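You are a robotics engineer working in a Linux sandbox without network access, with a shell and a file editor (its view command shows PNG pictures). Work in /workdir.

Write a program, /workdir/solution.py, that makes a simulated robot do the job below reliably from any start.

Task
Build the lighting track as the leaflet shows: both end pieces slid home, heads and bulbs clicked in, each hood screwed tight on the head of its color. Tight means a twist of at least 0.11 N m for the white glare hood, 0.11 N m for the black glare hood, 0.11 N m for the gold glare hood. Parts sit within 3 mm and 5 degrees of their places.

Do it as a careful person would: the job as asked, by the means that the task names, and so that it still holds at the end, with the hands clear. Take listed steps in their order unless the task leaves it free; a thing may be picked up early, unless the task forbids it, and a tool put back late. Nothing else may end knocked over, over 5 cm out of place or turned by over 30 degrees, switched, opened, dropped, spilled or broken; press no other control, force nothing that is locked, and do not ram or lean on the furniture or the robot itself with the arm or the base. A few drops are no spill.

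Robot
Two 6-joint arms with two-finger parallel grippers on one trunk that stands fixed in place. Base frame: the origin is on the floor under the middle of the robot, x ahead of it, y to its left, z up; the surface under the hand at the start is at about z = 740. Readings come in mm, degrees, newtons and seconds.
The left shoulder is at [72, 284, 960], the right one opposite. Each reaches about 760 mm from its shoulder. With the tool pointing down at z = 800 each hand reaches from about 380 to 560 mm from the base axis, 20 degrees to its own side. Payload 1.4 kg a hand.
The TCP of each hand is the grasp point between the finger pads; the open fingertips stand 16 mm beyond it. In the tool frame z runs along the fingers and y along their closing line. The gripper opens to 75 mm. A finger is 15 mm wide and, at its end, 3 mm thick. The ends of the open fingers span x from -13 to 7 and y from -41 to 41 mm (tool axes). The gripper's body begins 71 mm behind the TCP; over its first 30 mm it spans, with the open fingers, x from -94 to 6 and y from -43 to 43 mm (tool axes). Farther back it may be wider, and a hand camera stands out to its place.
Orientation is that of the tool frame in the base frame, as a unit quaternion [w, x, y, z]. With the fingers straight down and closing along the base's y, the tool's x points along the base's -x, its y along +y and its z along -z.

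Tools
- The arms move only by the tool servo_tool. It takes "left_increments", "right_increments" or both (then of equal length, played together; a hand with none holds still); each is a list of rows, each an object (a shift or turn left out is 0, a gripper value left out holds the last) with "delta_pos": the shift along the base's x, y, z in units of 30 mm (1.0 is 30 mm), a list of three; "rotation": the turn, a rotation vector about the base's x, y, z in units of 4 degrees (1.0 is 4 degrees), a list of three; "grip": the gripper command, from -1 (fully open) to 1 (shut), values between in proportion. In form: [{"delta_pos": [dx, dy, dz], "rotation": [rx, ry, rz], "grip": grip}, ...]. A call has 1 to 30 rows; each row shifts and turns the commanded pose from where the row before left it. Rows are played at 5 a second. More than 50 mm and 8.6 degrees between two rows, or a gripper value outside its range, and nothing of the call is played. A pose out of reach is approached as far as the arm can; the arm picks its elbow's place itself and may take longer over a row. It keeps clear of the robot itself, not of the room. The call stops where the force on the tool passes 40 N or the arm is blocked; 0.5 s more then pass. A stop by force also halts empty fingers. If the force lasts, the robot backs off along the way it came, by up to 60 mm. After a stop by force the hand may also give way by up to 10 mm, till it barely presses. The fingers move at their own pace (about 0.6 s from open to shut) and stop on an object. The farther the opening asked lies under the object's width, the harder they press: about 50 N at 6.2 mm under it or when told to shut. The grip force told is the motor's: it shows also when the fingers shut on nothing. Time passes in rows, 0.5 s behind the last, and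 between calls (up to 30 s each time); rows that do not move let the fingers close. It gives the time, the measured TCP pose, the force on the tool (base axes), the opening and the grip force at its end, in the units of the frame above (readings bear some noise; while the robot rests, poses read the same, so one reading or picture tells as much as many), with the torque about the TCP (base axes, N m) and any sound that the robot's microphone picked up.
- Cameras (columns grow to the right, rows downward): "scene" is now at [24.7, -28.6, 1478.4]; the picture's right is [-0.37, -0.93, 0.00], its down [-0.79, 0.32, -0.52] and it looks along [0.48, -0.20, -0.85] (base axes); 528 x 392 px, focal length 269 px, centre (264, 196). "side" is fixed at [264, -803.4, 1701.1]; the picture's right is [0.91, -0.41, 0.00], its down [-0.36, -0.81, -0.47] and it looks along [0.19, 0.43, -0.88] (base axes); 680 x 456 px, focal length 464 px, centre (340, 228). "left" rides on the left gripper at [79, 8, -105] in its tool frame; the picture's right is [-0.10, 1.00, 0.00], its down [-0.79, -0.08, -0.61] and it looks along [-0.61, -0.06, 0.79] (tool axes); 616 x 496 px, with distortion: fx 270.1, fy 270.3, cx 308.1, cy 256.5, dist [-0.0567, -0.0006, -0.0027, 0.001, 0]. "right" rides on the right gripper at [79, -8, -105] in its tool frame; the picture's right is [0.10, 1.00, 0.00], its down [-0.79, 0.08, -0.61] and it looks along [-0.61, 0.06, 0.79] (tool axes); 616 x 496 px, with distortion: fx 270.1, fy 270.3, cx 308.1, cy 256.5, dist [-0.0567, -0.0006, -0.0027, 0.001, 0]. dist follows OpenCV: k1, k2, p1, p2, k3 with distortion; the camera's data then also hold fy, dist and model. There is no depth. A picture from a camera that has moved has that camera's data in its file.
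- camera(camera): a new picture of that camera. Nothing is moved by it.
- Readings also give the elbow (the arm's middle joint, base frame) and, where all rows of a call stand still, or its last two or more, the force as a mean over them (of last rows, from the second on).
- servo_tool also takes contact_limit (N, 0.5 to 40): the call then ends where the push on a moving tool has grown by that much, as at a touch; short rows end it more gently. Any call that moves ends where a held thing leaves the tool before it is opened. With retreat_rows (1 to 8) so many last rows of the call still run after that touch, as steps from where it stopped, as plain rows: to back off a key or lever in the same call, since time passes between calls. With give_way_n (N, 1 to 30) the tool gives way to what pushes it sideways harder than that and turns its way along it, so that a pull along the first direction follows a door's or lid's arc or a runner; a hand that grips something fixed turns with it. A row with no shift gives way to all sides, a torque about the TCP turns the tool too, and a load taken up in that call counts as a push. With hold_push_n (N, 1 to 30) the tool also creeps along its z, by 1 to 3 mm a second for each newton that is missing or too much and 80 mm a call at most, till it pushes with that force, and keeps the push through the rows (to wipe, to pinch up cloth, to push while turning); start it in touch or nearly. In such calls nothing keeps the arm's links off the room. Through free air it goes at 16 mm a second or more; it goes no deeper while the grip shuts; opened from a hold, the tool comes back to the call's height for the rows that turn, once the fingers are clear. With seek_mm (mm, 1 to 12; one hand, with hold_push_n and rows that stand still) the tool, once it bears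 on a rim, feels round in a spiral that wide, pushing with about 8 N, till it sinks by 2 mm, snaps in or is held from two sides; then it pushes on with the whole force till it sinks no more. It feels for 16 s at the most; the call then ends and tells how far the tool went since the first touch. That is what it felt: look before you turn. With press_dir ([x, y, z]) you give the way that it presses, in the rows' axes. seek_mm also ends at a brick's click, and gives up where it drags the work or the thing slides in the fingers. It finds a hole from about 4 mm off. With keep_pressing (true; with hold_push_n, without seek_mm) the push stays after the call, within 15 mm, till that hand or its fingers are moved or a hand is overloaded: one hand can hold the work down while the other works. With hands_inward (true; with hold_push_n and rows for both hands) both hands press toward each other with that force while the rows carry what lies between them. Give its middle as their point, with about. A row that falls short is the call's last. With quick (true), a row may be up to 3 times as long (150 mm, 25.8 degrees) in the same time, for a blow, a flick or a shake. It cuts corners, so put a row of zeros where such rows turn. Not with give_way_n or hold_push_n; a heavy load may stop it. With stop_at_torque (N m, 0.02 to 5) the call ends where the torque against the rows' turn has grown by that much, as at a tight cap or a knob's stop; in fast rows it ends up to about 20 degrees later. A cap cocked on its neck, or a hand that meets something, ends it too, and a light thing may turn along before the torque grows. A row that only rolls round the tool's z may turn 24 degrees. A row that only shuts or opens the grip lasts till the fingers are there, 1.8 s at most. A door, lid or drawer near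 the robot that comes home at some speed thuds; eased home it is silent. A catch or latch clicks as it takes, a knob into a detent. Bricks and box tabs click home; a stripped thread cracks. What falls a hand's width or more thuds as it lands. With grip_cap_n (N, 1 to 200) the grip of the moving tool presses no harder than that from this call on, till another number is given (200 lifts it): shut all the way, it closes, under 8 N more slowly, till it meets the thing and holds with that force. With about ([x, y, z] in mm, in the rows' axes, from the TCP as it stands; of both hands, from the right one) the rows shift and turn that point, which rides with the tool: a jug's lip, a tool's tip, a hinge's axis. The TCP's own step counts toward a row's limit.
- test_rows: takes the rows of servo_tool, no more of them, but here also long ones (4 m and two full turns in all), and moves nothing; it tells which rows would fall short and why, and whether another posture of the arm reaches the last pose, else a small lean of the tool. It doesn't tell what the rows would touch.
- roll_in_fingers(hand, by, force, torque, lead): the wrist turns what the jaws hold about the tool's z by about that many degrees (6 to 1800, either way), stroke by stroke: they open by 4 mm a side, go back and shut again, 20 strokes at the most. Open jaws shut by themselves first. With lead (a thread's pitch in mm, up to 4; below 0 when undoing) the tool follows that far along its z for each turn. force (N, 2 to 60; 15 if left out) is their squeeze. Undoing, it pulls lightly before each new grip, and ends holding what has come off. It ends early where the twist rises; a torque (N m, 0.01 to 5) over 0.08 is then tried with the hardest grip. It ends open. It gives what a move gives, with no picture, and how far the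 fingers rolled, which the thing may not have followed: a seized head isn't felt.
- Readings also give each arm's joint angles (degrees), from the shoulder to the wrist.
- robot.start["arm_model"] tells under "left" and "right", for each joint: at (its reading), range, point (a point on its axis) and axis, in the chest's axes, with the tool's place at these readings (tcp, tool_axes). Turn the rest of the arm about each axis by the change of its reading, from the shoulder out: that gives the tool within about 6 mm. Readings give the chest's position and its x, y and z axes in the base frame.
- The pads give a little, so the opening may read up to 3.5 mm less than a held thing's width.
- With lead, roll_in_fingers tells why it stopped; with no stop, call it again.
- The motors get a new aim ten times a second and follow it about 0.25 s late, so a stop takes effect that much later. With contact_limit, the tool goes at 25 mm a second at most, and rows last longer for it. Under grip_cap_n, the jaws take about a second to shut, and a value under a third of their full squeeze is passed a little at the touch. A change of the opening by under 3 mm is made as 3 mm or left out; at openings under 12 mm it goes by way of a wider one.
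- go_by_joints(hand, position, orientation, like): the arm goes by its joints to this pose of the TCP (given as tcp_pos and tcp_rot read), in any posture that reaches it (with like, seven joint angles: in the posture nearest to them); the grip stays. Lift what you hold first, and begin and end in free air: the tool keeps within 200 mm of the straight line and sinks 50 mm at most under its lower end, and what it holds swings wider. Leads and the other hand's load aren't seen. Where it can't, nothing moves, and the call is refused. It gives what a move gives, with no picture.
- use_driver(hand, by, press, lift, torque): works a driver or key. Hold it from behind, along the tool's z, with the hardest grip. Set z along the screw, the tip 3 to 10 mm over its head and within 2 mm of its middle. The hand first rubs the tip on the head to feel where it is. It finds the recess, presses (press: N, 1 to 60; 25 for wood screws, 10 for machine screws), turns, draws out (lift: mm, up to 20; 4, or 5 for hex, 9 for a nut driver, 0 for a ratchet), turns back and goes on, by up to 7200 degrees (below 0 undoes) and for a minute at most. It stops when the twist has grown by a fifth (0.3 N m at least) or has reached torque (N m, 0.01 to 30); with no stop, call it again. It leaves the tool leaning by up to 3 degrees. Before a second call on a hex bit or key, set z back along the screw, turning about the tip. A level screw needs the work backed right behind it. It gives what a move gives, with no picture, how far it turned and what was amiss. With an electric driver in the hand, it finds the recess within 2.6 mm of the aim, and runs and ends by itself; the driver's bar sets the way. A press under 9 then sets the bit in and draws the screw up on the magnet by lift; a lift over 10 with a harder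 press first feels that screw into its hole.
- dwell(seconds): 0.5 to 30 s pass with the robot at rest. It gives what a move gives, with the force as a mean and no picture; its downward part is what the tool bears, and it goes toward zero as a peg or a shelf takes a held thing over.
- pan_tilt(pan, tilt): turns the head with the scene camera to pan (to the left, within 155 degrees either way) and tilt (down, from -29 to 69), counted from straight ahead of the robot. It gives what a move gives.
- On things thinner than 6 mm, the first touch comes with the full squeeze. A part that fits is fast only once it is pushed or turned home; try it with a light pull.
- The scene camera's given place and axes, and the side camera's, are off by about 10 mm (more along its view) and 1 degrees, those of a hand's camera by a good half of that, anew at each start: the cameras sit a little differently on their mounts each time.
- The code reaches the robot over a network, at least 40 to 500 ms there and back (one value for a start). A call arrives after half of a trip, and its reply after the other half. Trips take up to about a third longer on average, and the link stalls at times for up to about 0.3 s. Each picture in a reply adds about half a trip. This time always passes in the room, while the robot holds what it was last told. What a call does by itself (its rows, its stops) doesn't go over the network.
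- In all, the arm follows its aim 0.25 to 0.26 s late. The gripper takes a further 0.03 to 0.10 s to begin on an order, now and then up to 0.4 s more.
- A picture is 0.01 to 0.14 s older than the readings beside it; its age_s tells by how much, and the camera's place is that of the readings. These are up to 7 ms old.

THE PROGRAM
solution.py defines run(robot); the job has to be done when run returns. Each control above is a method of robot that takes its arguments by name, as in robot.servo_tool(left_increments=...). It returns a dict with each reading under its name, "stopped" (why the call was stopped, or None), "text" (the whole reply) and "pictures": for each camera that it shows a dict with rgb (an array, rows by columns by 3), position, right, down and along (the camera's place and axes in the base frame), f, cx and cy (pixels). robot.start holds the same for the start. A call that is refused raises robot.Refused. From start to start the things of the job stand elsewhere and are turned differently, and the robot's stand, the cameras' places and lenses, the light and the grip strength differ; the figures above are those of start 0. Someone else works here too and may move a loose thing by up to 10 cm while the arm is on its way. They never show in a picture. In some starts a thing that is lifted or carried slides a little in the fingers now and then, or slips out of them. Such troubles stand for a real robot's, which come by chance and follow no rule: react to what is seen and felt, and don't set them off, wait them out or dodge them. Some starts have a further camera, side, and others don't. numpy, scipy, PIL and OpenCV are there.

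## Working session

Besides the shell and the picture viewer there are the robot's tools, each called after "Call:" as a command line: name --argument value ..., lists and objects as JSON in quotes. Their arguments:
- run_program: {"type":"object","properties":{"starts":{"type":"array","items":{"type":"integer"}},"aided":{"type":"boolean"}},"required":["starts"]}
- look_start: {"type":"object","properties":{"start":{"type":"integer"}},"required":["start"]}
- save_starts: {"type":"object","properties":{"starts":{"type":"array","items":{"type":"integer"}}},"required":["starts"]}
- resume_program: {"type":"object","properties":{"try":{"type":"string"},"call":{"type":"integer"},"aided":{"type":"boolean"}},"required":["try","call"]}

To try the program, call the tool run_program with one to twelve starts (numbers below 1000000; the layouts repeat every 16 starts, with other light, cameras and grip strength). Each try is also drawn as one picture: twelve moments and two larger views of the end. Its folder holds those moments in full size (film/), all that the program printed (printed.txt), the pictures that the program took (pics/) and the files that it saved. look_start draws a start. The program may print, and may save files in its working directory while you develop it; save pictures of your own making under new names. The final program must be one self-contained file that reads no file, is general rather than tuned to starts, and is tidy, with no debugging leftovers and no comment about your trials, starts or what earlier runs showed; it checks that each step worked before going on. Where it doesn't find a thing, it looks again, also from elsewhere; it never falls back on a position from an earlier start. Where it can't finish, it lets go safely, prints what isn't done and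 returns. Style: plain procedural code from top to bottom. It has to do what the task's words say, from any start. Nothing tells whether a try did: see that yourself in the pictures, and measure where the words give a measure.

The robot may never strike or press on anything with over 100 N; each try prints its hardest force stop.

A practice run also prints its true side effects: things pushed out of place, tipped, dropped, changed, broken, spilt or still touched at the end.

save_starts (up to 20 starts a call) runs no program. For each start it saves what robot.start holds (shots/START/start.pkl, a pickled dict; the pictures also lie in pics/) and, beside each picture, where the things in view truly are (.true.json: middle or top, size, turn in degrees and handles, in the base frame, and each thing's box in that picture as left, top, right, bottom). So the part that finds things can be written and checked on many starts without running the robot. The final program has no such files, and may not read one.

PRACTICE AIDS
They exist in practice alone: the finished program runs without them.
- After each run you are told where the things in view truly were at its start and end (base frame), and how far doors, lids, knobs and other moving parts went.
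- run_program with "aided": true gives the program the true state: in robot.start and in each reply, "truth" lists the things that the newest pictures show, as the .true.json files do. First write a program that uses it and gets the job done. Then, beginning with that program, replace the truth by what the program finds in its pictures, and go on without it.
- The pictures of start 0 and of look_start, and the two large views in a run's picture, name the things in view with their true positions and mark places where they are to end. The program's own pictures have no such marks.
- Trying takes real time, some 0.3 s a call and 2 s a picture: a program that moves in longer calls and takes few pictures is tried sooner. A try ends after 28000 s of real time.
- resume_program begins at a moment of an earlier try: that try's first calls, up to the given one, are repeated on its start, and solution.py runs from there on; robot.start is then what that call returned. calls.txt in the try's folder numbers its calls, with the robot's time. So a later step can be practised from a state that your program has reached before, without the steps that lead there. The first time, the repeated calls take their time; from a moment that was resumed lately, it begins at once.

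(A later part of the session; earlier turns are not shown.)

Call:
run_program --starts '[100,101,102,103,104,105,106,107,108,109,110,111]' --aided false

```text
start 100: the program ran to its end; ended at 1797 s after 778 calls; force stops 0; side effects: none; picture: runs/035_start100/film.png
truly, at the start (base frame, mm): power feed middle [225.0, 49.0, 753.0], turned 122.0 degrees; end cap middle [242.0, -472.0, 753.0], turned -120.0 degrees; white track head middle [475.0, 325.0, 766.0], turned 100.0 degrees; black track head middle [403.0, 218.0, 766.0], turned 44.0 degrees; gold track head middle [487.0, -38.0, 769.0], turned 15.0 degrees; spot bulb middle [622.0, 49.0, 765.0], turned -131.0 degrees; spot bulb middle [315.0, -225.0, 765.0], turned 151.0 degrees; spot bulb middle [409.0, -507.0, 765.0], turned 38.0 degrees; white glare hood middle [610.0, -488.0, 763.0], turned 139.0 degrees; black glare hood middle [502.0, -537.0, 763.0], turned -104.0 degrees; gold glare hood middle [498.0, -450.0, 763.0], turned -10.0 degrees; bulb block middle [508.0, -265.0, 751.0], turned -90.0 degrees; head block middle [511.0, 140.0, 751.0], turned -90.0 degrees
truly, at the end (base frame, mm): power feed middle [411.0, 80.0, 765.0], turned -90.0 degrees; end cap middle [411.0, -323.0, 765.0], turned -90.0 degrees; white track head middle [411.0, -19.0, 806.0], turned 89.0 degrees; black track head middle [411.0, -129.0, 806.0], turned 89.0 degrees; gold track head middle [411.0, -239.0, 806.0], turned 89.0 degrees; spot bulb middle [411.0, -19.0, 844.0], turned -102.0 degrees; spot bulb middle [411.0, -129.0, 844.0], turned 179.0 degrees; spot bulb middle [411.0, -239.0, 844.0], turned -7.0 degrees; white glare hood middle [411.0, -19.0, 865.0], turned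 -162.0 degrees; black glare hood middle [411.0, -129.0, 865.0], turned -53.0 degrees; gold glare hood middle [411.0, -239.0, 865.0], turned 50.0 degrees
Trying again: the white head slipped out of the fingers.
The lighting track is built.

start 101: the program ran to its end; ended at 1730 s after 828 calls; force stops 0; side effects: none; picture: runs/035_start101/film.png
truly, at the start (base frame, mm): power feed middle [364.0, 546.0, 753.0], turned 119.0 degrees; end cap middle [362.0, -202.0, 753.0], turned -61.0 degrees; white track head middle [334.0, 260.0, 768.0], turned 98.0 degrees; black track head middle [385.0, 404.0, 778.0], turned 180.0 degrees; gold track head middle [641.0, 474.0, 766.0], turned -6.0 degrees; spot bulb middle [517.0, 228.0, 765.0], turned 152.0 degrees; spot bulb middle [612.0, 196.0, 765.0], turned -147.0 degrees; spot bulb middle [292.0, -285.0, 765.0], turned 59.0 degrees; white glare hood middle [490.0, -291.0, 763.0], turned 36.0 degrees; black glare hood middle [625.0, -159.0, 763.0], turned 124.0 degrees; gold glare hood middle [267.0, 120.0, 763.0], turned -51.0 degrees; bulb block middle [508.0, 35.0, 751.0], turned -90.0 degrees; head block middle [574.0, 453.0, 751.0], turned -89.0 degrees
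truly, at the end (base frame, mm): power feed middle [411.0, 380.0, 765.0], turned -90.0 degrees; end cap middle [411.0, -23.0, 765.0], turned -90.0 degrees; white track head middle [411.0, 280.0, 806.0], turned 89.0 degrees; black track head middle [411.0, 170.0, 806.0], turned 89.0 degrees; gold track head middle [411.0, 60.0, 806.0], turned 89.0 degrees; spot bulb middle [411.0, 280.0, 844.0], turned 60.0 degrees; spot bulb middle [411.0, 170.0, 844.0], turned -162.0 degrees; spot bulb middle [412.0, 60.0, 844.0], turned 13.0 degrees; white glare hood middle [411.0, 280.0, 865.0], turned 139.0 degrees; black glare hood middle [411.0, 170.0, 865.0], turned 138.0 degrees; gold glare hood middle [412.0, 60.0, 865.0], turned 80.0 degrees
Trying again: the gold head cannot be taken as planned.
The lighting track is built.

start 102: the program ran to its end; ended at 1771 s after 851 calls; force stops 0; side effects: none; picture: runs/035_start102/film.png
truly, at the start (base frame, mm): power feed middle [373.0, 376.0, 753.0], turned 123.0 degrees; end cap middle [271.0, -23.0, 753.0], turned 153.0 degrees; white track head middle [636.0, -50.0, 766.0], turned 11.0 degrees; black track head middle [384.0, 261.0, 766.0], turned 7.0 degrees; gold track head middle [409.0, 458.0, 766.0], turned 115.0 degrees; spot bulb middle [640.0, -321.0, 765.0], turned 12.0 degrees; spot bulb middle [621.0, -225.0, 759.0], turned -93.0 degrees; spot bulb middle [440.0, -554.0, 765.0], turned 130.0 degrees; white glare hood middle [587.0, -511.0, 763.0], turned 169.0 degrees; black glare hood middle [306.0, -292.0, 763.0], turned 40.0 degrees; gold glare hood middle [404.0, -367.0, 763.0], turned -25.0 degrees; head block middle [561.0, 240.0, 751.0], turned -90.0 degrees
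truly, at the end (base frame, mm): power feed middle [461.0, 180.0, 765.0], turned -90.0 degrees; end cap middle [461.0, -223.0, 765.0], turned -90.0 degrees; white track head middle [461.0, 80.0, 806.0], turned 89.0 degrees; black track head middle [461.0, -30.0, 806.0], turned 89.0 degrees; gold track head middle [461.0, -140.0, 806.0], turned 89.0 degrees; spot bulb middle [461.0, -30.0, 844.0], turned 52.0 degrees; spot bulb middle [461.0, 80.0, 844.0], turned -63.0 degrees; spot bulb middle [460.0, -140.0, 844.0], turned 144.0 degrees; white glare hood middle [461.0, 80.0, 865.0], turned -132.0 degrees; black glare hood middle [461.0, -30.0, 865.0], turned 168.0 degrees; gold glare hood middle [460.0, -140.0, 865.0], turned 88.0 degrees
Trying again: the end cap is not where it was.
Trying again: the bulb 1 is not fast in its place.
The lighting track is built.

start 103: the program ran to its end; ended at 2154 s after 1050 calls; force stops 0; side effects: none; picture: runs/035_start103/film.png
truly, at the start (base frame, mm): power feed middle [286.0, 363.0, 753.0], turned -108.0 degrees; end cap middle [245.0, -81.0, 753.0], turned 90.0 degrees; white track head middle [534.0, 306.0, 772.0], turned 49.0 degrees; black track head middle [475.0, 451.0, 780.0], turned 158.0 degrees; gold track head middle [509.0, 658.0, 769.0], turned 173.0 degrees; spot bulb middle [553.0, -74.0, 765.0], turned 106.0 degrees; spot bulb middle [367.0, 287.0, 765.0], turned -61.0 degrees; spot bulb middle [304.0, 117.0, 765.0], turned -80.0 degrees; white glare hood middle [646.0, -75.0, 763.0], turned 69.0 degrees; black glare hood middle [634.0, -278.0, 763.0], turned -85.0 degrees; gold glare hood middle [545.0, -202.0, 763.0], turned 120.0 degrees; head block middle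 [561.0, 490.0, 751.0], turned -90.0 degrees; bulb block middle [558.0, 85.0, 751.0], turned -90.0 degrees
truly, at the end (base frame, mm): power feed middle [462.0, 430.0, 765.0], turned -90.0 degrees; end cap middle [461.0, 27.0, 765.0], turned -90.0 degrees; white track head middle [461.0, 330.0, 806.0], turned 89.0 degrees; black track head middle [461.0, 220.0, 806.0], turned 89.0 degrees; gold track head middle [461.0, 110.0, 806.0], turned 89.0 degrees; spot bulb middle [461.0, 110.0, 844.0], turned 60.0 degrees; spot bulb middle [462.0, 330.0, 844.0], turned -77.0 degrees; spot bulb middle [461.0, 220.0, 844.0], turned 9.0 degrees; white glare hood middle [462.0, 330.0, 865.0], turned -179.0 degrees; black glare hood middle [461.0, 220.0, 865.0], turned -136.0 degrees; gold glare hood middle [461.0, 110.0, 865.0], turned -106.0 degrees
Trying again: a pose is out of reach.
Trying again: the white hood does not go in.
The lighting track is built.

start 104: the program ran to its end; ended at 1936 s after 977 calls; force stops 0; side effects: none; picture: runs/035_start104/film.png
truly, at the start (base frame, mm): power feed middle [387.0, 462.0, 753.0], turned 83.0 degrees; end cap middle [745.0, -94.0, 753.0], turned -12.0 degrees; white track head middle [469.0, 198.0, 766.0], turned 40.0 degrees; black track head middle [465.0, 335.0, 766.0], turned -24.0 degrees; gold track head middle [546.0, 287.0, 777.0], turned 89.0 degrees; spot bulb middle [513.0, -185.0, 765.0], turned 167.0 degrees; spot bulb middle [507.0, 63.0, 765.0], turned -32.0 degrees; spot bulb middle [776.0, -358.0, 765.0], turned -143.0 degrees; white glare hood middle [457.0, -340.0, 763.0], turned 117.0 degrees; black glare hood middle [700.0, 57.0, 763.0], turned 5.0 degrees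; gold glare hood middle [515.0, -478.0, 763.0], turned -146.0 degrees
truly, at the end (base frame, mm): power feed middle [561.0, 230.0, 765.0], turned -90.0 degrees; end cap middle [561.0, -173.0, 765.0], turned -90.0 degrees; white track head middle [561.0, 130.0, 806.0], turned 89.0 degrees; black track head middle [560.0, 21.0, 806.0], turned 89.0 degrees; gold track head middle [561.0, -90.0, 806.0], turned 89.0 degrees; spot bulb middle [560.0, 22.0, 844.0], turned -172.0 degrees; spot bulb middle [562.0, 130.0, 844.0], turned -32.0 degrees; spot bulb middle [561.0, -91.0, 844.0], turned -144.0 degrees; white glare hood middle [562.0, 130.0, 865.0], turned 98.0 degrees; black glare hood middle [559.0, 22.0, 866.0], turned 62.0 degrees; gold glare hood middle [561.0, -91.0, 865.0], turned 18.0 degrees
The lighting track is built.

start 105: the program ran to its end; ended at 1479 s after 747 calls; force stops 0; side effects: none; picture: runs/035_start105/film.png
truly, at the start (base frame, mm): power feed middle [499.0, 796.0, 753.0], turned -18.0 degrees; end cap middle [510.0, 41.0, 753.0], turned -141.0 degrees; white track head middle [525.0, 424.0, 766.0], turned -112.0 degrees; black track head middle [613.0, 592.0, 766.0], turned -36.0 degrees; gold track head middle [310.0, 738.0, 766.0], turned -86.0 degrees; spot bulb middle [300.0, 515.0, 765.0], turned 57.0 degrees; spot bulb middle [256.0, 268.0, 765.0], turned -22.0 degrees; spot bulb middle [594.0, 331.0, 765.0], turned -109.0 degrees; white glare hood middle [606.0, 184.0, 763.0], turned -58.0 degrees; black glare hood middle [238.0, 166.0, 763.0], turned -36.0 degrees; gold glare hood middle [534.0, -130.0, 763.0], turned 76.0 degrees; bulb block middle [508.0, 235.0, 751.0], turned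 -90.0 degrees; head block middle [522.0, 607.0, 751.0], turned -87.0 degrees
truly, at the end (base frame, mm): power feed middle [411.0, 580.0, 765.0], turned -90.0 degrees; end cap middle [411.0, 177.0, 765.0], turned -90.0 degrees; white track head middle [411.0, 480.0, 806.0], turned 89.0 degrees; black track head middle [411.0, 370.0, 806.0], turned 89.0 degrees; gold track head middle [411.0, 259.0, 806.0], turned 89.0 degrees; spot bulb middle [411.0, 480.0, 844.0], turned 96.0 degrees; spot bulb middle [412.0, 259.0, 844.0], turned 67.0 degrees; spot bulb middle [411.0, 370.0, 844.0], turned -155.0 degrees; white glare hood middle [411.0, 480.0, 865.0], turned -18.0 degrees; black glare hood middle [412.0, 370.0, 865.0], turned 75.0 degrees; gold glare hood middle [412.0, 259.0, 865.0], turned 157.0 degrees
Trying again: the power feed cannot be taken as planned.
Trying again: the power feed cannot be taken as planned.
The lighting track is built.

start 106: the program ran to its end; ended at 617 s after 291 calls; force stops 0; side effects: tk head2 is still touched; picture: runs/035_start106/film.png
truly, at the start (base frame, mm): power feed middle [220.0, 436.0, 753.0], turned 8.0 degrees; end cap middle [356.0, -64.0, 753.0], turned -49.0 degrees; white track head middle [330.0, 218.0, 766.0], turned -150.0 degrees; black track head middle [595.0, 501.0, 766.0], turned -21.0 degrees; gold track head middle [353.0, 705.0, 766.0], turned -137.0 degrees; spot bulb middle [597.0, 220.0, 765.0], turned -138.0 degrees; spot bulb middle [502.0, 358.0, 765.0], turned -91.0 degrees; spot bulb middle [213.0, 185.0, 765.0], turned -154.0 degrees; white glare hood middle [532.0, -187.0, 763.0], turned 55.0 degrees; black glare hood middle [607.0, -69.0, 763.0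], turned 66.0 degrees; gold glare hood middle [342.0, -214.0, 763.0], turned 120.0 degrees; head block middle [511.0, 540.0, 751.0], turned -90.0 degrees; bulb block middle [540.0, 206.0, 751.0], turned -87.0 degrees
truly, at the end (base frame, mm): power feed middle [411.0, 480.0, 765.0], turned -90.0 degrees; end cap middle [411.0, 77.0, 765.0], turned -90.0 degrees; white track head middle [411.0, 380.0, 806.0], turned 90.0 degrees; black track head middle [411.0, 271.0, 806.0], turned 90.0 degrees; gold track head middle [157.0, 583.0, 963.0], turned -157.0 degrees; spot bulb middle [597.0, 220.0, 765.0], turned -138.0 degrees; spot bulb middle [502.0, 358.0, 765.0], turned -91.0 degrees; spot bulb middle [213.0, 185.0, 765.0], turned -154.0 degrees; white glare hood middle [532.0, -187.0, 763.0], turned 55.0 degrees; black glare hood middle [607.0, -69.0, 763.0], turned 66.0 degrees; gold glare hood middle [342.0, -214.0, 763.0], turned 120.0 degrees; head block middle [511.0, 540.0, 751.0], turned -90.0 degrees
Trying again: the black head does not click in.
Trying again: the gold head sits badly in the fingers.
Trying again: there is no place for the gold head.
Trying again: there is no place for the gold head.
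Trying again: there is no place for the gold head.
Trying again: there is no place for the gold head.
Trying again: there is no place for the gold head.
Trying again: there is no place for the gold head.
Trying again: there is no place for the gold head.
Trying again: there is no place for the gold head.
Giving up: the gold head could not be fitted.
While clearing the hands: there is no place for the gold head.
Not done: gold head, bulb 1, bulb 2, bulb 3, white hood, black hood, gold hood.

start 107: the program ran to its end; ended at 1877 s after 868 calls; force stops 0; side effects: none; picture: runs/035_start107/film.png
truly, at the start (base frame, mm): power feed middle [343.0, 453.0, 753.0], turned 21.0 degrees; end cap middle [334.0, 12.0, 753.0], turned 113.0 degrees; white track head middle [697.0, 156.0, 766.0], turned -151.0 degrees; black track head middle [422.0, 212.0, 766.0], turned -65.0 degrees; gold track head middle [496.0, 419.0, 766.0], turned -36.0 degrees; spot bulb middle [590.0, 91.0, 765.0], turned 170.0 degrees; spot bulb middle [388.0, -231.0, 765.0], turned 13.0 degrees; spot bulb middle [730.0, -225.0, 765.0], turned 12.0 degrees; white glare hood middle [561.0, -279.0, 763.0], turned 55.0 degrees; black glare hood middle [706.0, -83.0, 763.0], turned 124.0 degrees; gold glare hood middle [466.0, -403.0, 763.0], turned -89.0 degrees; head block middle [624.0, 281.0, 751.0], turned -94.0 degrees; bulb block middle [608.0, -65.0, 751.0], turned -90.0 degrees
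truly, at the end (base frame, mm): power feed middle [511.0, 280.0, 765.0], turned -90.0 degrees; end cap middle [511.0, -123.0, 765.0], turned -90.0 degrees; white track head middle [511.0, 180.0, 806.0], turned 89.0 degrees; black track head middle [511.0, 70.0, 806.0], turned 89.0 degrees; gold track head middle [511.0, -40.0, 806.0], turned 89.0 degrees; spot bulb middle [511.0, 180.0, 844.0], turned -146.0 degrees; spot bulb middle [511.0, -40.0, 844.0], turned -48.0 degrees; spot bulb middle [512.0, 70.0, 844.0], turned 17.0 degrees; white glare hood middle [511.0, 180.0, 865.0], turned -98.0 degrees; black glare hood middle [512.0, 70.0, 865.0], turned -162.0 degrees; gold glare hood middle [511.0, -40.0, 865.0], turned 59.0 degrees
The lighting track is built.

start 108: the program ran to its end; ended at 1466 s after 778 calls; force stops 0; side effects: none; picture: runs/035_start108/film.png
truly, at the start (base frame, mm): power feed middle [227.0, 446.0, 753.0], turned -47.0 degrees; end cap middle [292.0, -231.0, 753.0], turned -80.0 degrees; white track head middle [438.0, 550.0, 766.0], turned 123.0 degrees; black track head middle [348.0, 363.0, 768.0], turned -17.0 degrees; gold track head middle [331.0, 217.0, 767.0], turned -44.0 degrees; spot bulb middle [579.0, 118.0, 765.0], turned 83.0 degrees; spot bulb middle [585.0, 370.0, 765.0], turned -108.0 degrees; spot bulb middle [554.0, -175.0, 765.0], turned 54.0 degrees; white glare hood middle [652.0, -179.0, 763.0], turned -4.0 degrees; black glare hood middle [600.0, -35.0, 763.0], turned 14.0 degrees; gold glare hood middle [381.0, -246.0, 763.0], turned 177.0 degrees; head block middle [498.0, 365.0, 751.0], turned -88.0 degrees
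truly, at the end (base frame, mm): power feed middle [412.0, 380.0, 765.0], turned -90.0 degrees; end cap middle [411.0, -23.0, 765.0], turned -90.0 degrees; white track head middle [411.0, 280.0, 806.0], turned 89.0 degrees; black track head middle [411.0, 170.0, 806.0], turned 89.0 degrees; gold track head middle [411.0, 60.0, 806.0], turned 89.0 degrees; spot bulb middle [411.0, 170.0, 844.0], turned 53.0 degrees; spot bulb middle [411.0, 280.0, 844.0], turned 40.0 degrees; spot bulb middle [412.0, 60.0, 844.0], turned 8.0 degrees; white glare hood middle [411.0, 280.0, 865.0], turned -96.0 degrees; black glare hood middle [411.0, 170.0, 865.0], turned 117.0 degrees; gold glare hood middle [412.0, 60.0, 865.0], turned -176.0 degrees
The lighting track is built.

start 109: the program ran to its end; ended at 1735 s after 832 calls; force stops 0; side effects: none; picture: runs/035_start109/film.png
truly, at the start (base frame, mm): power feed middle [463.0, 522.0, 753.0], turned -53.0 degrees; end cap middle [260.0, -162.0, 753.0], turned -37.0 degrees; white track head middle [539.0, 116.0, 771.0], turned 34.0 degrees; black track head middle [644.0, 222.0, 766.0], turned 20.0 degrees; gold track head middle [468.0, 423.0, 766.0], turned -158.0 degrees; spot bulb middle [330.0, 242.0, 765.0], turned 68.0 degrees; spot bulb middle [645.0, -23.0, 765.0], turned -57.0 degrees; spot bulb middle [642.0, -118.0, 765.0], turned 152.0 degrees; white glare hood middle [714.0, -255.0, 763.0], turned 26.0 degrees; black glare hood middle [509.0, -504.0, 763.0], turned 38.0 degrees; gold glare hood middle [308.0, -419.0, 763.0], turned -117.0 degrees; head block middle [561.0, 290.0, 751.0], turned -90.0 degrees; bulb block middle [558.0, -115.0, 751.0], turned -90.0 degrees
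truly, at the end (base frame, mm): power feed middle [461.0, 230.0, 765.0], turned -90.0 degrees; end cap middle [462.0, -173.0, 765.0], turned -90.0 degrees; white track head middle [461.0, 131.0, 806.0], turned 89.0 degrees; black track head middle [461.0, 21.0, 806.0], turned 89.0 degrees; gold track head middle [461.0, -90.0, 806.0], turned 89.0 degrees; spot bulb middle [462.0, 131.0, 844.0], turned 96.0 degrees; spot bulb middle [462.0, 21.0, 844.0], turned -104.0 degrees; spot bulb middle [461.0, -90.0, 844.0], turned 120.0 degrees; white glare hood middle [462.0, 131.0, 866.0], turned 99.0 degrees; black glare hood middle [462.0, 21.0, 865.0], turned -159.0 degrees; gold glare hood middle [461.0, -90.0, 865.0], turned -3.0 degrees
Trying again: the white head sits badly in the fingers.
Trying again: the white head is not where it was.
The lighting track is built.

start 110: the program ran to its end; ended at 1622 s after 832 calls; force stops 0; side effects: none; picture: runs/035_start110/film.png
truly, at the start (base frame, mm): power feed middle [567.0, 193.0, 753.0], turned -101.0 degrees; end cap middle [306.0, -30.0, 753.0], turned 45.0 degrees; white track head middle [542.0, 626.0, 766.0], turned -88.0 degrees; black track head middle [309.0, 444.0, 766.0], turned 39.0 degrees; gold track head middle [564.0, 488.0, 766.0], turned 2.0 degrees; spot bulb middle [303.0, 167.0, 765.0], turned 84.0 degrees; spot bulb middle [385.0, -247.0, 765.0], turned 59.0 degrees; spot bulb middle [596.0, 35.0, 765.0], turned -146.0 degrees; white glare hood middle [594.0, -90.0, 763.0], turned -153.0 degrees; black glare hood middle [537.0, -219.0, 763.0], turned 159.0 degrees; gold glare hood middle [374.0, -366.0, 763.0], turned -116.0 degrees; head block middle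 [493.0, 436.0, 751.0], turned -87.0 degrees
truly, at the end (base frame, mm): power feed middle [410.0, 330.0, 765.0], turned -90.0 degrees; end cap middle [411.0, -73.0, 765.0], turned -90.0 degrees; white track head middle [411.0, 230.0, 806.0], turned 89.0 degrees; black track head middle [411.0, 120.0, 806.0], turned 89.0 degrees; gold track head middle [411.0, 11.0, 806.0], turned 89.0 degrees; spot bulb middle [412.0, 230.0, 844.0], turned 122.0 degrees; spot bulb middle [411.0, 11.0, 844.0], turned -1.0 degrees; spot bulb middle [411.0, 120.0, 844.0], turned -131.0 degrees; white glare hood middle [412.0, 230.0, 865.0], turned -77.0 degrees; black glare hood middle [412.0, 120.0, 865.0], turned 143.0 degrees; gold glare hood middle [411.0, 11.0, 865.0], turned 74.0 degrees; head block middle [493.0, 436.0, 751.0], turned -87.0 degrees
Trying again: the bulb 2 is not where it was.
The lighting track is built.

start 111: the program ran to its end; ended at 1634 s after 861 calls; force stops 0; side effects: none; picture: runs/035_start111/film.png
truly, at the start (base frame, mm): power feed middle [247.0, 411.0, 753.0], turned 98.0 degrees; end cap middle [612.0, -63.0, 753.0], turned -4.0 degrees; white track head middle [524.0, 593.0, 770.0], turned -159.0 degrees; black track head middle [362.0, 440.0, 766.0], turned -79.0 degrees; gold track head middle [652.0, 279.0, 766.0], turned -74.0 degrees; spot bulb middle [576.0, 377.0, 765.0], turned 161.0 degrees; spot bulb middle [327.0, 302.0, 765.0], turned -77.0 degrees; spot bulb middle [511.0, 101.0, 765.0], turned -84.0 degrees; white glare hood middle [659.0, 95.0, 763.0], turned 72.0 degrees; black glare hood middle [560.0, -149.0, 763.0], turned -12.0 degrees; gold glare hood middle [272.0, 162.0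, 763.0], turned -93.0 degrees; bulb block middle [558.0, 185.0, 751.0], turned -90.0 degrees; head block middle [581.0, 606.0, 751.0], turned -88.0 degrees
truly, at the end (base frame, mm): power feed middle [460.0, 530.0, 765.0], turned -90.0 degrees; end cap middle [461.0, 127.0, 765.0], turned -90.0 degrees; white track head middle [461.0, 430.0, 805.0], turned 89.0 degrees; black track head middle [461.0, 321.0, 806.0], turned 89.0 degrees; gold track head middle [461.0, 210.0, 806.0], turned 89.0 degrees; spot bulb middle [461.0, 430.0, 844.0], turned 176.0 degrees; spot bulb middle [461.0, 321.0, 844.0], turned -168.0 degrees; spot bulb middle [461.0, 210.0, 844.0], turned -69.0 degrees; white glare hood middle [461.0, 430.0, 865.0], turned 162.0 degrees; black glare hood middle [461.0, 321.0, 865.0], turned 92.0 degrees; gold glare hood middle [461.0, 210.0, 865.0], turned -168.0 degrees
The lighting track is built.
```

View /workdir/runs/035_start106/film.png

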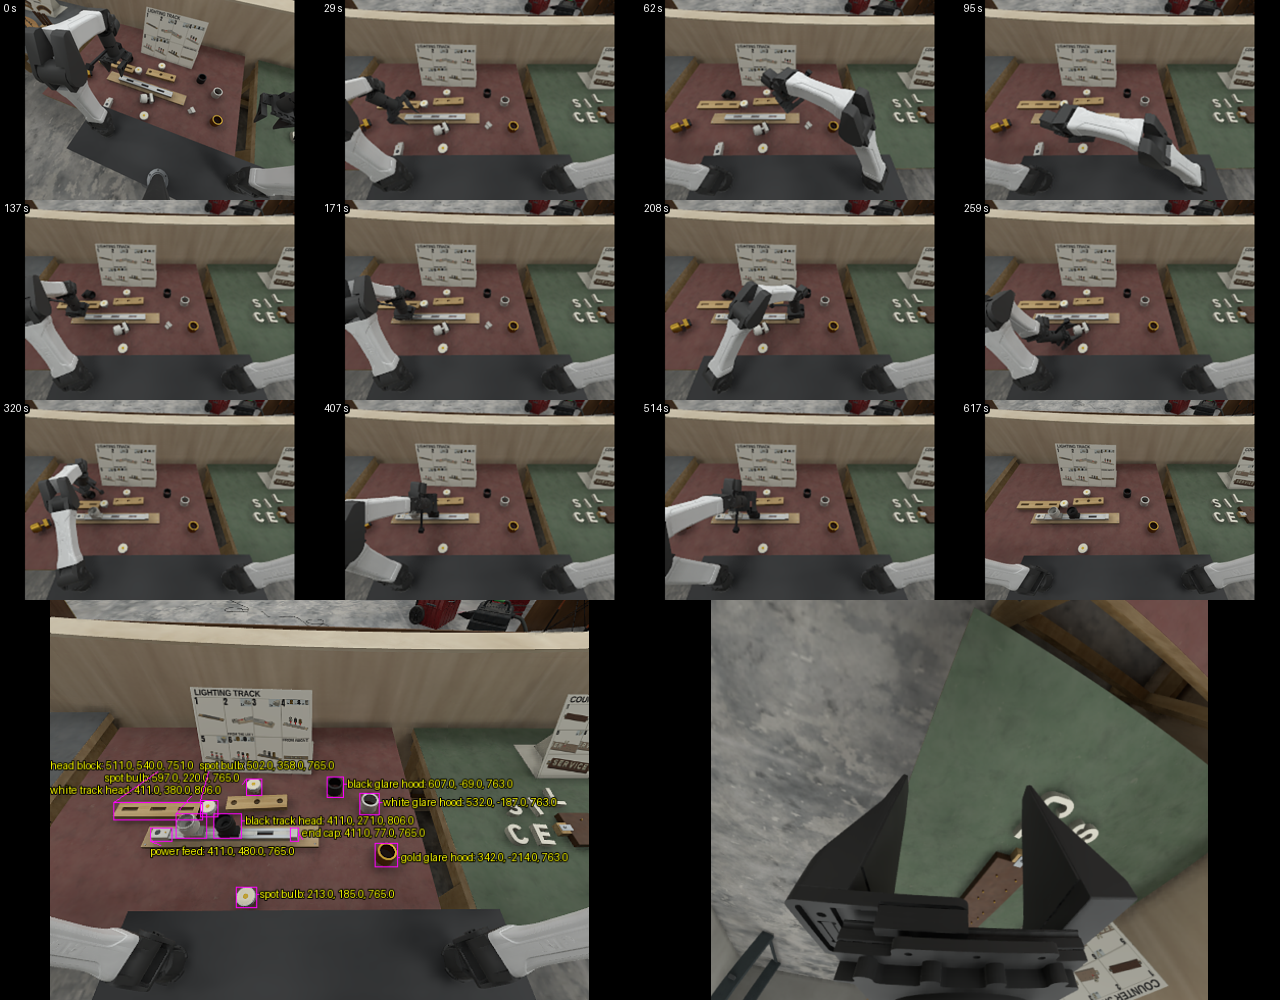

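```bash
cd /workdir && cat src/s09_handling.py
```

```text
# ---------------------------------------------------------------- handling

def lose(thing):
    thing.update(last=place(thing['T']), T=None, fitted=False)


def close_fit(view, thing, T, stiffness, others, reach=14):
    """Fits one thing to a close view, from about the pose T."""
    maps = loose_evidence(view, others)
    starts = [T, match(view, maps, thing['model'], T[None], reach, detail=70)[0][0]]
    fit = max((fit_edges(view, thing['model'], start, T, stiffness, others, (7, 5, 4, 3, 2)) for start in starts), key=lambda f: f['support'])
    total, telling, _ = agreement(view, maps, thing['model'], fit['T'])
    fit['purity'] = total / max(telling, 50)
    return fit


def wrong_way_round(view, T):
    """Whether the end that a hood shows is not the one that the pose T would have it show; its top has the wider rim."""
    height = apply(inverse(T), place(view['T']))[2]
    spots = apply(T, np.multiply.outer(np.arange(20.2, 27, 0.4), apply(rz(np.arange(0, 360, 3)), [1, 0, 0])) + [0, 0, 23 * np.sign(height)])
    pixels = project(view, spots)[0]
    across = unit(np.gradient(pixels[0], axis=0))[:, ::-1] * [1, -1]
    plain = in_sight(view, spots).all(0) & (abs(((pixels[-1] - pixels[0]) * across).sum(1)) > 4)
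    shades = np.log(cv2.remap(view['smooth'], pixels.astype(np.float32), None, cv2.INTER_LINEAR) / SHADES + 8) * plain[:, None]
    slopes = length(np.diff(shades, axis=0).reshape(len(shades) - 1, -1, 6, 3).mean(2)).sum(1)
    wide = (slopes[3:7].sum() + 0.02) / (slopes[10:14].sum() + 0.02)
    note('rim', height, plain.mean(), wide)
    return abs(height) > 35 and plain.mean() > 0.25 and (wide < 0.75 if height > 0 else wide > 2.2)


def inspect(hand, thing):
    """Looks at a lying part from close by and corrects its pose."""
    view, T, others = look(hand), thing['T'], known_things(thing)
    flat = np.allclose(levelled(thing, shift(0, 0, 1) @ T), T, atol=0.2)
    stiffness = spring(4, 4, 0.5, 0.1, 0.1, 5) if flat else spring(4, 4, 2, 3, 3, 4)
    fit = close_fit(view, thing, T, stiffness, others)
    if thing['kind'] in END_PIECES and not entered(thing) and abs(T[2, 2]) > 0.9:
        turned_over = close_fit(view, thing, fit['T'] @ rx(180), stiffness, others)
        note('flip', fit['support'], turned_over['support'], T[2, 2])
        if turned_over['support'] > fit['support'] + 0.05 + 0.13 * T[2, 2]:
            fit = turned_over
    if fit['support'] < 0.6 and not entered(thing):
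        starts = nudged(T, RANDOM.normal(0, 8, (16, 6)) * [0, 0, 0, 1, 1, 1])
        wider = max((close_fit(view, thing, start, spring(6, 6, 4, 8, 8, 8), others, 24) for start in starts), key=lambda f: f['support'])
        if wider['support'] > max(fit['support'] + 0.12, 0.6):
            fit = {**wider, 'T': levelled(thing, wider['T'])}
    note('inspect', thing['name'], fit['support'], fit['purity'], between(T, fit['T']))
    likely = fit['purity'] > 0.4 or entered(thing) or length(place(fit['T']) - place(T)) < 4
    if fit['support'] < (0.4 if likely else 0.6):
        lose(thing)
        raise Setback(f'the {thing["name"]} is not where it was')
    if thing['kind'] == 'hood' and not entered(thing) and wrong_way_round(view, fit['T']):
        return fit['T'] @ rx(180)
    return fit['T']


def squared(hand, hold):
    """The hold nearest to the given one that the pads allow."""
    kind, middle = ARM[hand]['load']['kind'], ARM[hand]['pinch']
    yaw = np.degrees(np.arctan2(-hold[1, 0], hold[1, 1]))
    flat_sided = kind in END_PIECES or kind == 'head' and middle[2] < -14
    endwise = kind == 'head' and abs(hold[1, 2]) > 0.8
    pinch = offset(middle) @ (rx(90 * np.sign(hold[1, 2])) if endwise else rz(90 * round(yaw / 90) if flat_sided else yaw))
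    frame = hold @ pinch
    return offset(place(frame) * [1, 0, 1]) @ ry(np.degrees(np.arctan2(frame[0, 2], frame[2, 2]))) @ inverse(pinch)


def measure_hold(hand, view):
    """Measures how the part sits between the fingers, where it may have slid, pivoted or spun. Gives the fit's support."""
    arm = ARM[hand]
    thing, tool, hold = arm['load'], view['tool'], squared(hand, arm['hold'])
    axes = np.kron(np.eye(2), tool[:3, :3])
    stiffness = axes @ spring(3, 0.5, 3, 0.4, 5, 0.4) @ axes.T
    thing['T'] = tool @ hold
    covers = [dict(model=gripper_model(view['width']), T=tool)] + [thing['base']] * bool(entered(thing))
    bare = {**view, 'clear': view['inside']}

    def best_fits(holds, reaches):
        starts = [tool @ squared(hand, start) for start in holds]
        fits = [fit_edges(bare, thing['model'], T, T, stiffness, covers, reaches) for T in starts]
        changes = between(tool @ hold, np.array([fit['T'] for fit in fits]))
        marks = [fit['closeness'] for fit in fits] - 0.003 * length(changes[:, :3]) - 0.003 * length(changes[:, 3:])
        return [fits[i] for i in np.argsort(-marks)[:3]]

    def best_slide(x, z, pivot):
        rough = best_fits(shift(x, 0, PAD + z) @ ry(pivot) @ shift(0, 0, -PAD) @ hold, (8, 5, 3))
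        spins = rz(np.arange(-12, 13, 3) if thing['kind'] == 'head' else [0])
        return best_fits(np.concatenate([inverse(tool) @ fit['T'] @ spins for fit in rough]), (4, 3, 2.5, 2, 2))[0]

    fit = best_slide(*grid((0, -5, 5), (0, -4, 4, 9), (0, -8, 8, -16, 16, -25, 25)))
    if fit['support'] < 0.55:
        wider = best_slide(*grid(np.arange(-18, 19, 6), np.arange(-6, 25, 6), np.arange(-40, 41, 10)))
        fit = wider if wider['support'] > fit['support'] + 0.15 else fit
    if thing['kind'] in END_PIECES:   # they are too small to show a slight pivot
        kept = fit_edges(bare, thing['model'], tool @ hold, tool @ hold, spring(3, 3, 3, 0.1, 0.1, 0.1), covers)
        fit = kept if kept['closeness'] > fit['closeness'] - 0.08 else fit
    thing['T'], arm['hold'] = fit['T'], inverse(tool) @ fit['T']
    return fit['support']


def reach_for(thing, leg):
    """Brings the fingers to a part, looking at it twice on the way."""
    hand = leg['hand']
    set_grip(hand, leg['opening'])
    travel(hand, joints_for(hand, hover(thing['T'] @ leg['grasp'])))
    for short in (0.45, 0):
        thing['T'] = inspect(hand, thing)
        tool = thing['T'] @ leg['grasp']
        possible = stance_costs(hand, tool[None], leg['opening'], obstacles_but(thing), need=-3)[0] < np.inf
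        if not (possible or entered(thing)) or length(between(tool_of(hand), tool)[3:]) > 45:
            raise Setback(f'the {thing["name"]} cannot be taken as planned')
        move_straight(hand, nudged(tool, short * between(tool, hover(tool))), 9)
    settle(hand, tool, 1.5)
    if length(place(tool_of(hand)) - place(tool)) > 2.5:
        hang_at(hand, tool, 2.5)
    note('reach', between(tool, tool_of(hand)))
    if length(place(tool_of(hand)) - place(tool)) > 4:
        raise Setback(f'the fingers do not get to the {thing["name"]}')


def drag(thing, leg):
    """Draws a part over the table by bearing on it with the shut fingertips."""
    reach_for(thing, leg)
    hand, step = leg['hand'], leg['step']
    start = shift(0, 0, -TOUCH - 1) @ thing['T'] @ leg['grasp']
    bear(hand, start, [0, 0, -4])
    bear_along(hand, offset(np.linspace(0, 1, int(length(step) / 3))[:, None] * step) @ start, [0, 0, -4] + 2 * unit(step))
    note('drag', step, place(loaded_tool(hand)) - place(start))
    thing.update(T=offset((place(loaded_tool(hand)) - place(start)) * [1, 1, 0]) @ thing['T'], shunned=0.0)
    relax(hand)
    back_off(hand)
    thing['T'] = levelled(thing, inspect(hand, thing))


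def take_hold(thing, leg):
    """Closes the fingers on a part."""
    reach_for(thing, leg)
    hand = leg['hand']
    hold = inverse(tool_of(hand)) @ thing['T']
    set_grip(hand, 0)
    if not -7 < width_of(hand) - leg['width'] < 4:
        set_grip(hand, leg['opening'])
        back_off(hand)
        raise Setback(f'the fingers missed the {thing["name"]}')
    ARM[hand].update(load=thing, pinch=apply(leg['grasp'], [0, 0, PAD]), span=width_of(hand))
    ARM[hand]['hold'] = squared(hand, hold)


def back_off(hand):
    """Draws the hand straight away from the work, as far as the arm allows."""
    tool = tool_of(hand)
    for share in (1, 0.6, 0.3):
        for step in (place(hover(tool)) - place(tool), -HOVER * tool[:3, 2], [0, 0, HOVER]):
            T = offset(share * np.array(step)) @ tool
            if joint_margin(joints_for(hand, T)) > 1.5:
                return move_straight(hand, T, 10)


def check_hold(hand):
    """Looks at the held part to see how it sits in the fingers. Gives the view."""
    view, arm = look(hand), ARM[hand]
    thing, support = arm['load'], measure_hold(hand, view)
    note('hold', support)
    if support < 0.4:
        raise Setback(f'the {thing["name"]} sits badly in the fingers')
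    if thing['kind'] == 'hood' and not entered(thing) and wrong_way_round(view, thing['T']):
        arm.update(hold=arm['hold'] @ rx(180), pinch=apply(rx(180), arm['pinch']))
        raise Setback(f'the {thing["name"]} is the wrong way round')
    return view


def local_shift(view, thing):
    """How far off a part's place appears in a close view, going by what carries it; as a pose to put before its home."""
    origin = place(home_of(thing))
    carriers = [t for t in known_things(thing) if t['kind'] == 'track' or t['fitted'] and length((place(t['T']) - origin)[:2]) < 15]
    seen = [visible_edges(view, t['model'], t['T'], known_things(t)) for t in carriers]
    points, normals = (np.vstack([edges[key] for edges in seen]) for key in ('X', 'normal'))
    near, stiffness, fits = length(points - origin) < 170, spring(2.5, 2.5, 2, 0.3, 0.3, 0.3), []
    for step in np.stack(grid(*[(0, -2.5, 2.5)] * 3, 0, 0, 0), -1):
        for reach in (5, 3, 2, 2):
            X = apply(nudged(offset(origin), step), points[near] - origin)
            pixels, depth = project(view, X)
            H, b, hits = edge_equations(view, dict(X=X, pixels=pixels, depth=depth, normal=normals[near]), reach, origin)
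            step = step + np.linalg.solve(H + stiffness, b - stiffness @ step)
        fits.append((hits[2] - 0.3 * step[:3] @ step[:3], step))
    return nudged(offset(origin), max(fits, key=lambda fit: fit[0])[1]) @ offset(-origin)


def aim(hand, home):
    """Looks at the held part and its place together. Gives the tool's pose that puts the part home."""
    return local_shift(check_hold(hand), ARM[hand]['load']) @ home @ inverse(ARM[hand]['hold'])


def line_up(hand, thing):
    """Brings the held part before its place. Gives its home pose and the tool's pose that puts it there."""
    way, homes = way_in(thing), home_of(thing) @ grasps(thing)['alike']
    tools = homes @ inverse(ARM[hand]['hold'])
    costs = stance_costs(hand, tools, opening_for(width_of(hand)), obstacles_but(thing), way, need=-1)
    costs += fitting_costs(hand, thing, tools)
    costs = with_strokes(costs) if thing['kind'] == 'hood' else costs
    if costs.min() == np.inf:
        raise Setback(f'the {thing["name"]} cannot be fitted as it is held')
    home = homes[costs.argmin()]
    travel(hand, joints_for(hand, offset(way[1]) @ home @ inverse(ARM[hand]['hold'])))
    tool = aim(hand, home)
    for _ in range(4):
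        move_straight(hand, offset(way[0]) @ tool, 8)
        settle(hand, offset(way[0]) @ tool)
        tool = aim(hand, home)
        miss = between(offset(way[0]) @ tool, tool_of(hand))
        if length(miss[:3]) < 2 and length(miss[3:]) < 1.5:
            break
    return home, tool


def let_go(hand):
    """Opens the fingers and backs the hand off."""
    arm = ARM[hand]
    if arm['load']:
        arm['load']['T'] = tool_of(hand) @ arm['hold']
    arm.update(load=None, hold=None)
    set_grip(hand, opening_for(width_of(hand)))
    back_off(hand)


def put_down(hand, planned=None):
    """Sets the held part down in the planned pose or, failing that, on any free place."""
    thing = ARM[hand]['load']
    rests = free_places(thing, RESTS[thing['kind']][:STEADY_RESTS[thing['kind']]])
    rests = (np.concatenate([rests] if planned is None else [planned[None], rests])[:, None] @ grasps(thing)['alike']).reshape(-1, 4, 4)
    tools = rests @ inverse(ARM[hand]['hold'])
    costs = stance_costs(hand, tools, opening_for(width_of(hand)), obstacles_but(thing), need=-1)
    costs += length(place(tools) - place(tool_of(hand))) / 300
    if planned is not None:
        costs += 10 * (length(place(rests) - place(planned)) > 1) + angle_between(rests[:, :3, 2], planned[:3, 2]) / 20
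    elif thing['kind'] in ROUND:
        costs += angle_between(rests[:, :3, 2], UP) / 10
    if costs.min() == np.inf:
        raise Setback(f'there is no place for the {thing["name"]}')
    rest = rests[costs.argmin()]
    travel(hand, joints_for(hand, hover(rest @ inverse(ARM[hand]['hold']))))
    measure_hold(hand, look(hand))
    tool = rest @ inverse(ARM[hand]['hold'])
    move_straight(hand, shift(0, 0, 6) @ tool, 12)
    move_straight(hand, tool, 3)
    let_go(hand)
    thing.update(T=levelled(thing, thing['T']), shunned=0.0, lain=thing['lain'] + [rest])
    thing['T'] = levelled(thing, inspect(hand, thing))
```

```bash
cd /workdir && python - <<'EOF'
import cv2,numpy as np
n=[301,306,309,313,316,318,320,323,329]
ims=[cv2.imread(f'runs/035_start106/pics/{k:03d}_left.png') for k in n]
for k,i in zip(n,ims): cv2.putText(i,str(k),(5,25),0,0.8,(0,255,255),2)
m=np.vstack([np.hstack(ims[i:i+3]) for i in (0,3,6)])
cv2.imwrite('pics/a.png',cv2.resize(m,None,fx=0.8,fy=0.8,interpolation=cv2.INTER_AREA))
EOF
cat src/s11_job.py; sed -n '/^def free_places/,/^def /p;/^def stance_costs/,/^def /p' src/s08_planning.py
```

```text
# ---------------------------------------------------------------- the job

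def survey(robot):
    """Calibrates both arms and finds every thing on the table."""
    begin(robot)
    views = [view for hand in HANDS for view in calibrate(hand)]
    find_leaflet(views)
    search(views)
    bulbs = [t for t in THINGS.values() if t['kind'] == 'bulb' and t['T'] is not None]
    for bulb, T in zip(bulbs, sorted((t['T'] for t in bulbs), key=lambda T: -T[1, 3])):
        bulb['T'] = T


def shun(thing, leg):
    """Makes grasps like the one that has just failed less welcome."""
    table = grasps(thing)
    alike = length(between(leg['grasp'], table['alike'][:, None] @ table['poses'])[..., 3:]) < 25
    thing['shunned'] = thing['shunned'] + 3 * alike * (np.array(HANDS) == leg['hand'])[:, None, None]


def free_hands():
    """Gets the hands empty and away from the work, after a step that went wrong."""
    for hand in HANDS:
        thing = ARM[hand]['load']
        if thing:
            thing['T'] = tool_of(hand) @ ARM[hand]['hold']
        if thing and not caught(thing):
            relax(hand)
            back_off(hand)
            measure_hold(hand, look(hand))
            put_down(hand)
        elif thing or arm_room(hand, joints_of(hand)[None])[0, 0] < 15:
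            relax(hand)
            let_go(hand)


def find_again(thing):
    """Looks for a part that has got lost: first at its place, if it was near that, and then all over the table."""
    if 'last' in thing and length((thing['last'] - place(home_of(thing)))[:2]) < 40:
        for view in look_further(place(home_of(thing))[None], np.ones(1), 0):
            thing['T'] = home_of(thing)
            sits_home(view, thing, 0.6)
    if thing['T'] is None:
        search([])
    if thing['T'] is None:
        raise Setback(f'the {thing["name"]} is not to be seen')


def advance(thing):
    """Does the next thing that brings the part nearer to being fitted."""
    free_hands()
    for part in missing_things():
        if part is thing or 'last' in part:
            find_again(part)
    part, leg = next_leg(thing)
    note('leg', part['name'], leg['hand'], leg['cost'], 'drag' if 'step' in leg else leg['rest'] is not None, leg['opening'], angle_between((part['T'] @ leg['grasp'])[:3, 2], [0, 0, -1]))
    if 'step' in leg:
        return drag(part, leg)
    try:
        take_hold(part, leg)
        if leg['rest'] is None:
            fit(leg['hand'], part)
        else:
            back_off(leg['hand'])
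            check_hold(leg['hand'])
            put_down(leg['hand'], leg['rest'])
    except Setback:
        shun(part, leg)
        raise


def install(thing):
    """Goes on with a part until it is fitted, or has cost too many moves or setbacks."""
    setbacks = 0
    for _ in range(16):
        try:
            advance(thing)
        except TROUBLES as setback:
            print(f'Trying again: {setback}.')
            setbacks += 1
        if thing['fitted']:
            return
        if setbacks == 9:
            break
    raise Setback(f'the {thing["name"]} could not be fitted')


def clear_hands():
    for step in [free_hands] + [lambda hand=hand: park(hand) for hand in HANDS]:
        try:
            step()
        except TROUBLES as setback:
            print(f'While clearing the hands: {setback}.')


def run(robot):
    try:
        survey(robot)
        for name in STEPS:
            install(THINGS[name])
    except TROUBLES as setback:
        print(f'Giving up: {setback}.')
    clear_hands()
    undone = [name for name in STEPS if not THINGS[name]['fitted']]
    print('Not done: ' + ', '.join(undone) + '.' if undone else 'The lighting track is built.')
def stance_costs(hand, tools, opening, obstacles, way=(), need=1.5):
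    """How awkward each stance is, with the hover over it and the given shifts from it; inf where it can't be taken."""
    lean = angle_between(tools[:, :3, 2], np.negative(UP))
    costs = np.where(lean < 71 - 2 * need, (lean / 45) ** 2, np.inf)
    stages = [lambda T: T, hover] + [lambda T, step=step: offset(step) @ T for step in way]
    margin, spare, leeway = np.full(len(tools), 14.0), np.full(len(tools), 10.0), 2.4 + 0.4 * need
    for stage in stages:
        i = np.nonzero((margin > leeway) & (costs < np.inf))[0]
        margin[i] = np.minimum(margin[i], joint_margin(joints_for(hand, stage(tools[i]))))
    for stage in stages + [lambda T: (T + hover(T)) / 2]:
        i = np.nonzero((margin > leeway) & (spare > need) & (costs < np.inf))[0]
        spare[i] = np.minimum(spare[i], room(stage(tools[i]), hand_points(hand, opening), obstacles))
    for stage in stages[:2]:
        i = np.nonzero((margin > leeway) & (spare > need) & (costs < np.inf))[0]
        for link in links_at(hand, joints_for(hand, stage(tools[i]))):
            spare[i] = np.minimum(spare[i], room(*link, obstacles) - 3)
    return np.where((margin > leeway) & (spare > need), costs + ((14 - margin) / 6) ** 2 + ((10 - spare) / 5) ** 2, np.inf)


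def grasp_costs(hand, thing, poses, obstacles, among=True, way=(), need=1.5):
def free_places(thing, rests):
    """Poses on open stretches of the table in which the part could be set down."""
    cells = table_cells()
    cells = cells[(table_margin(cells) > 70) & (cells[:, 0] > 235)]
    spare = np.min([gap(t['model'], apply(inverse(t['T']), cells)) - 35 * (t['kind'] in ('track', 'leaflet'))
                    for t in known_things(thing)], 0)
    reach = np.sort([length((cells - shoulder(hand))[:, :2]) for hand in HANDS], 0)
    worth = np.minimum(spare, 110) - 0.3 * abs(reach[0] - 370) - 0.1 * np.minimum(reach[1], 600)
    spots = []
    for i in np.argsort(-worth):
        if spare[i] > thing['model']['radius'] + 15 and reach[0, i] < 560 and all(length(cells[i] - s) > 85 for s in spots):
            spots.append(cells[i])
    turns = np.concatenate([rz(np.arange(0, 360, 360 if thing['kind'] in ROUND and abs(rest[2, 2]) > 0.99 else 30)) @ rest for rest in rests])
    return (offset(np.array(spots[:18]).reshape(-1, 3) * [1, 1, 0])[:, None] @ resting(thing, turns)).reshape(-1, 4, 4)


def plan(thing, ignored=(), aside=False, need=1.5):
```

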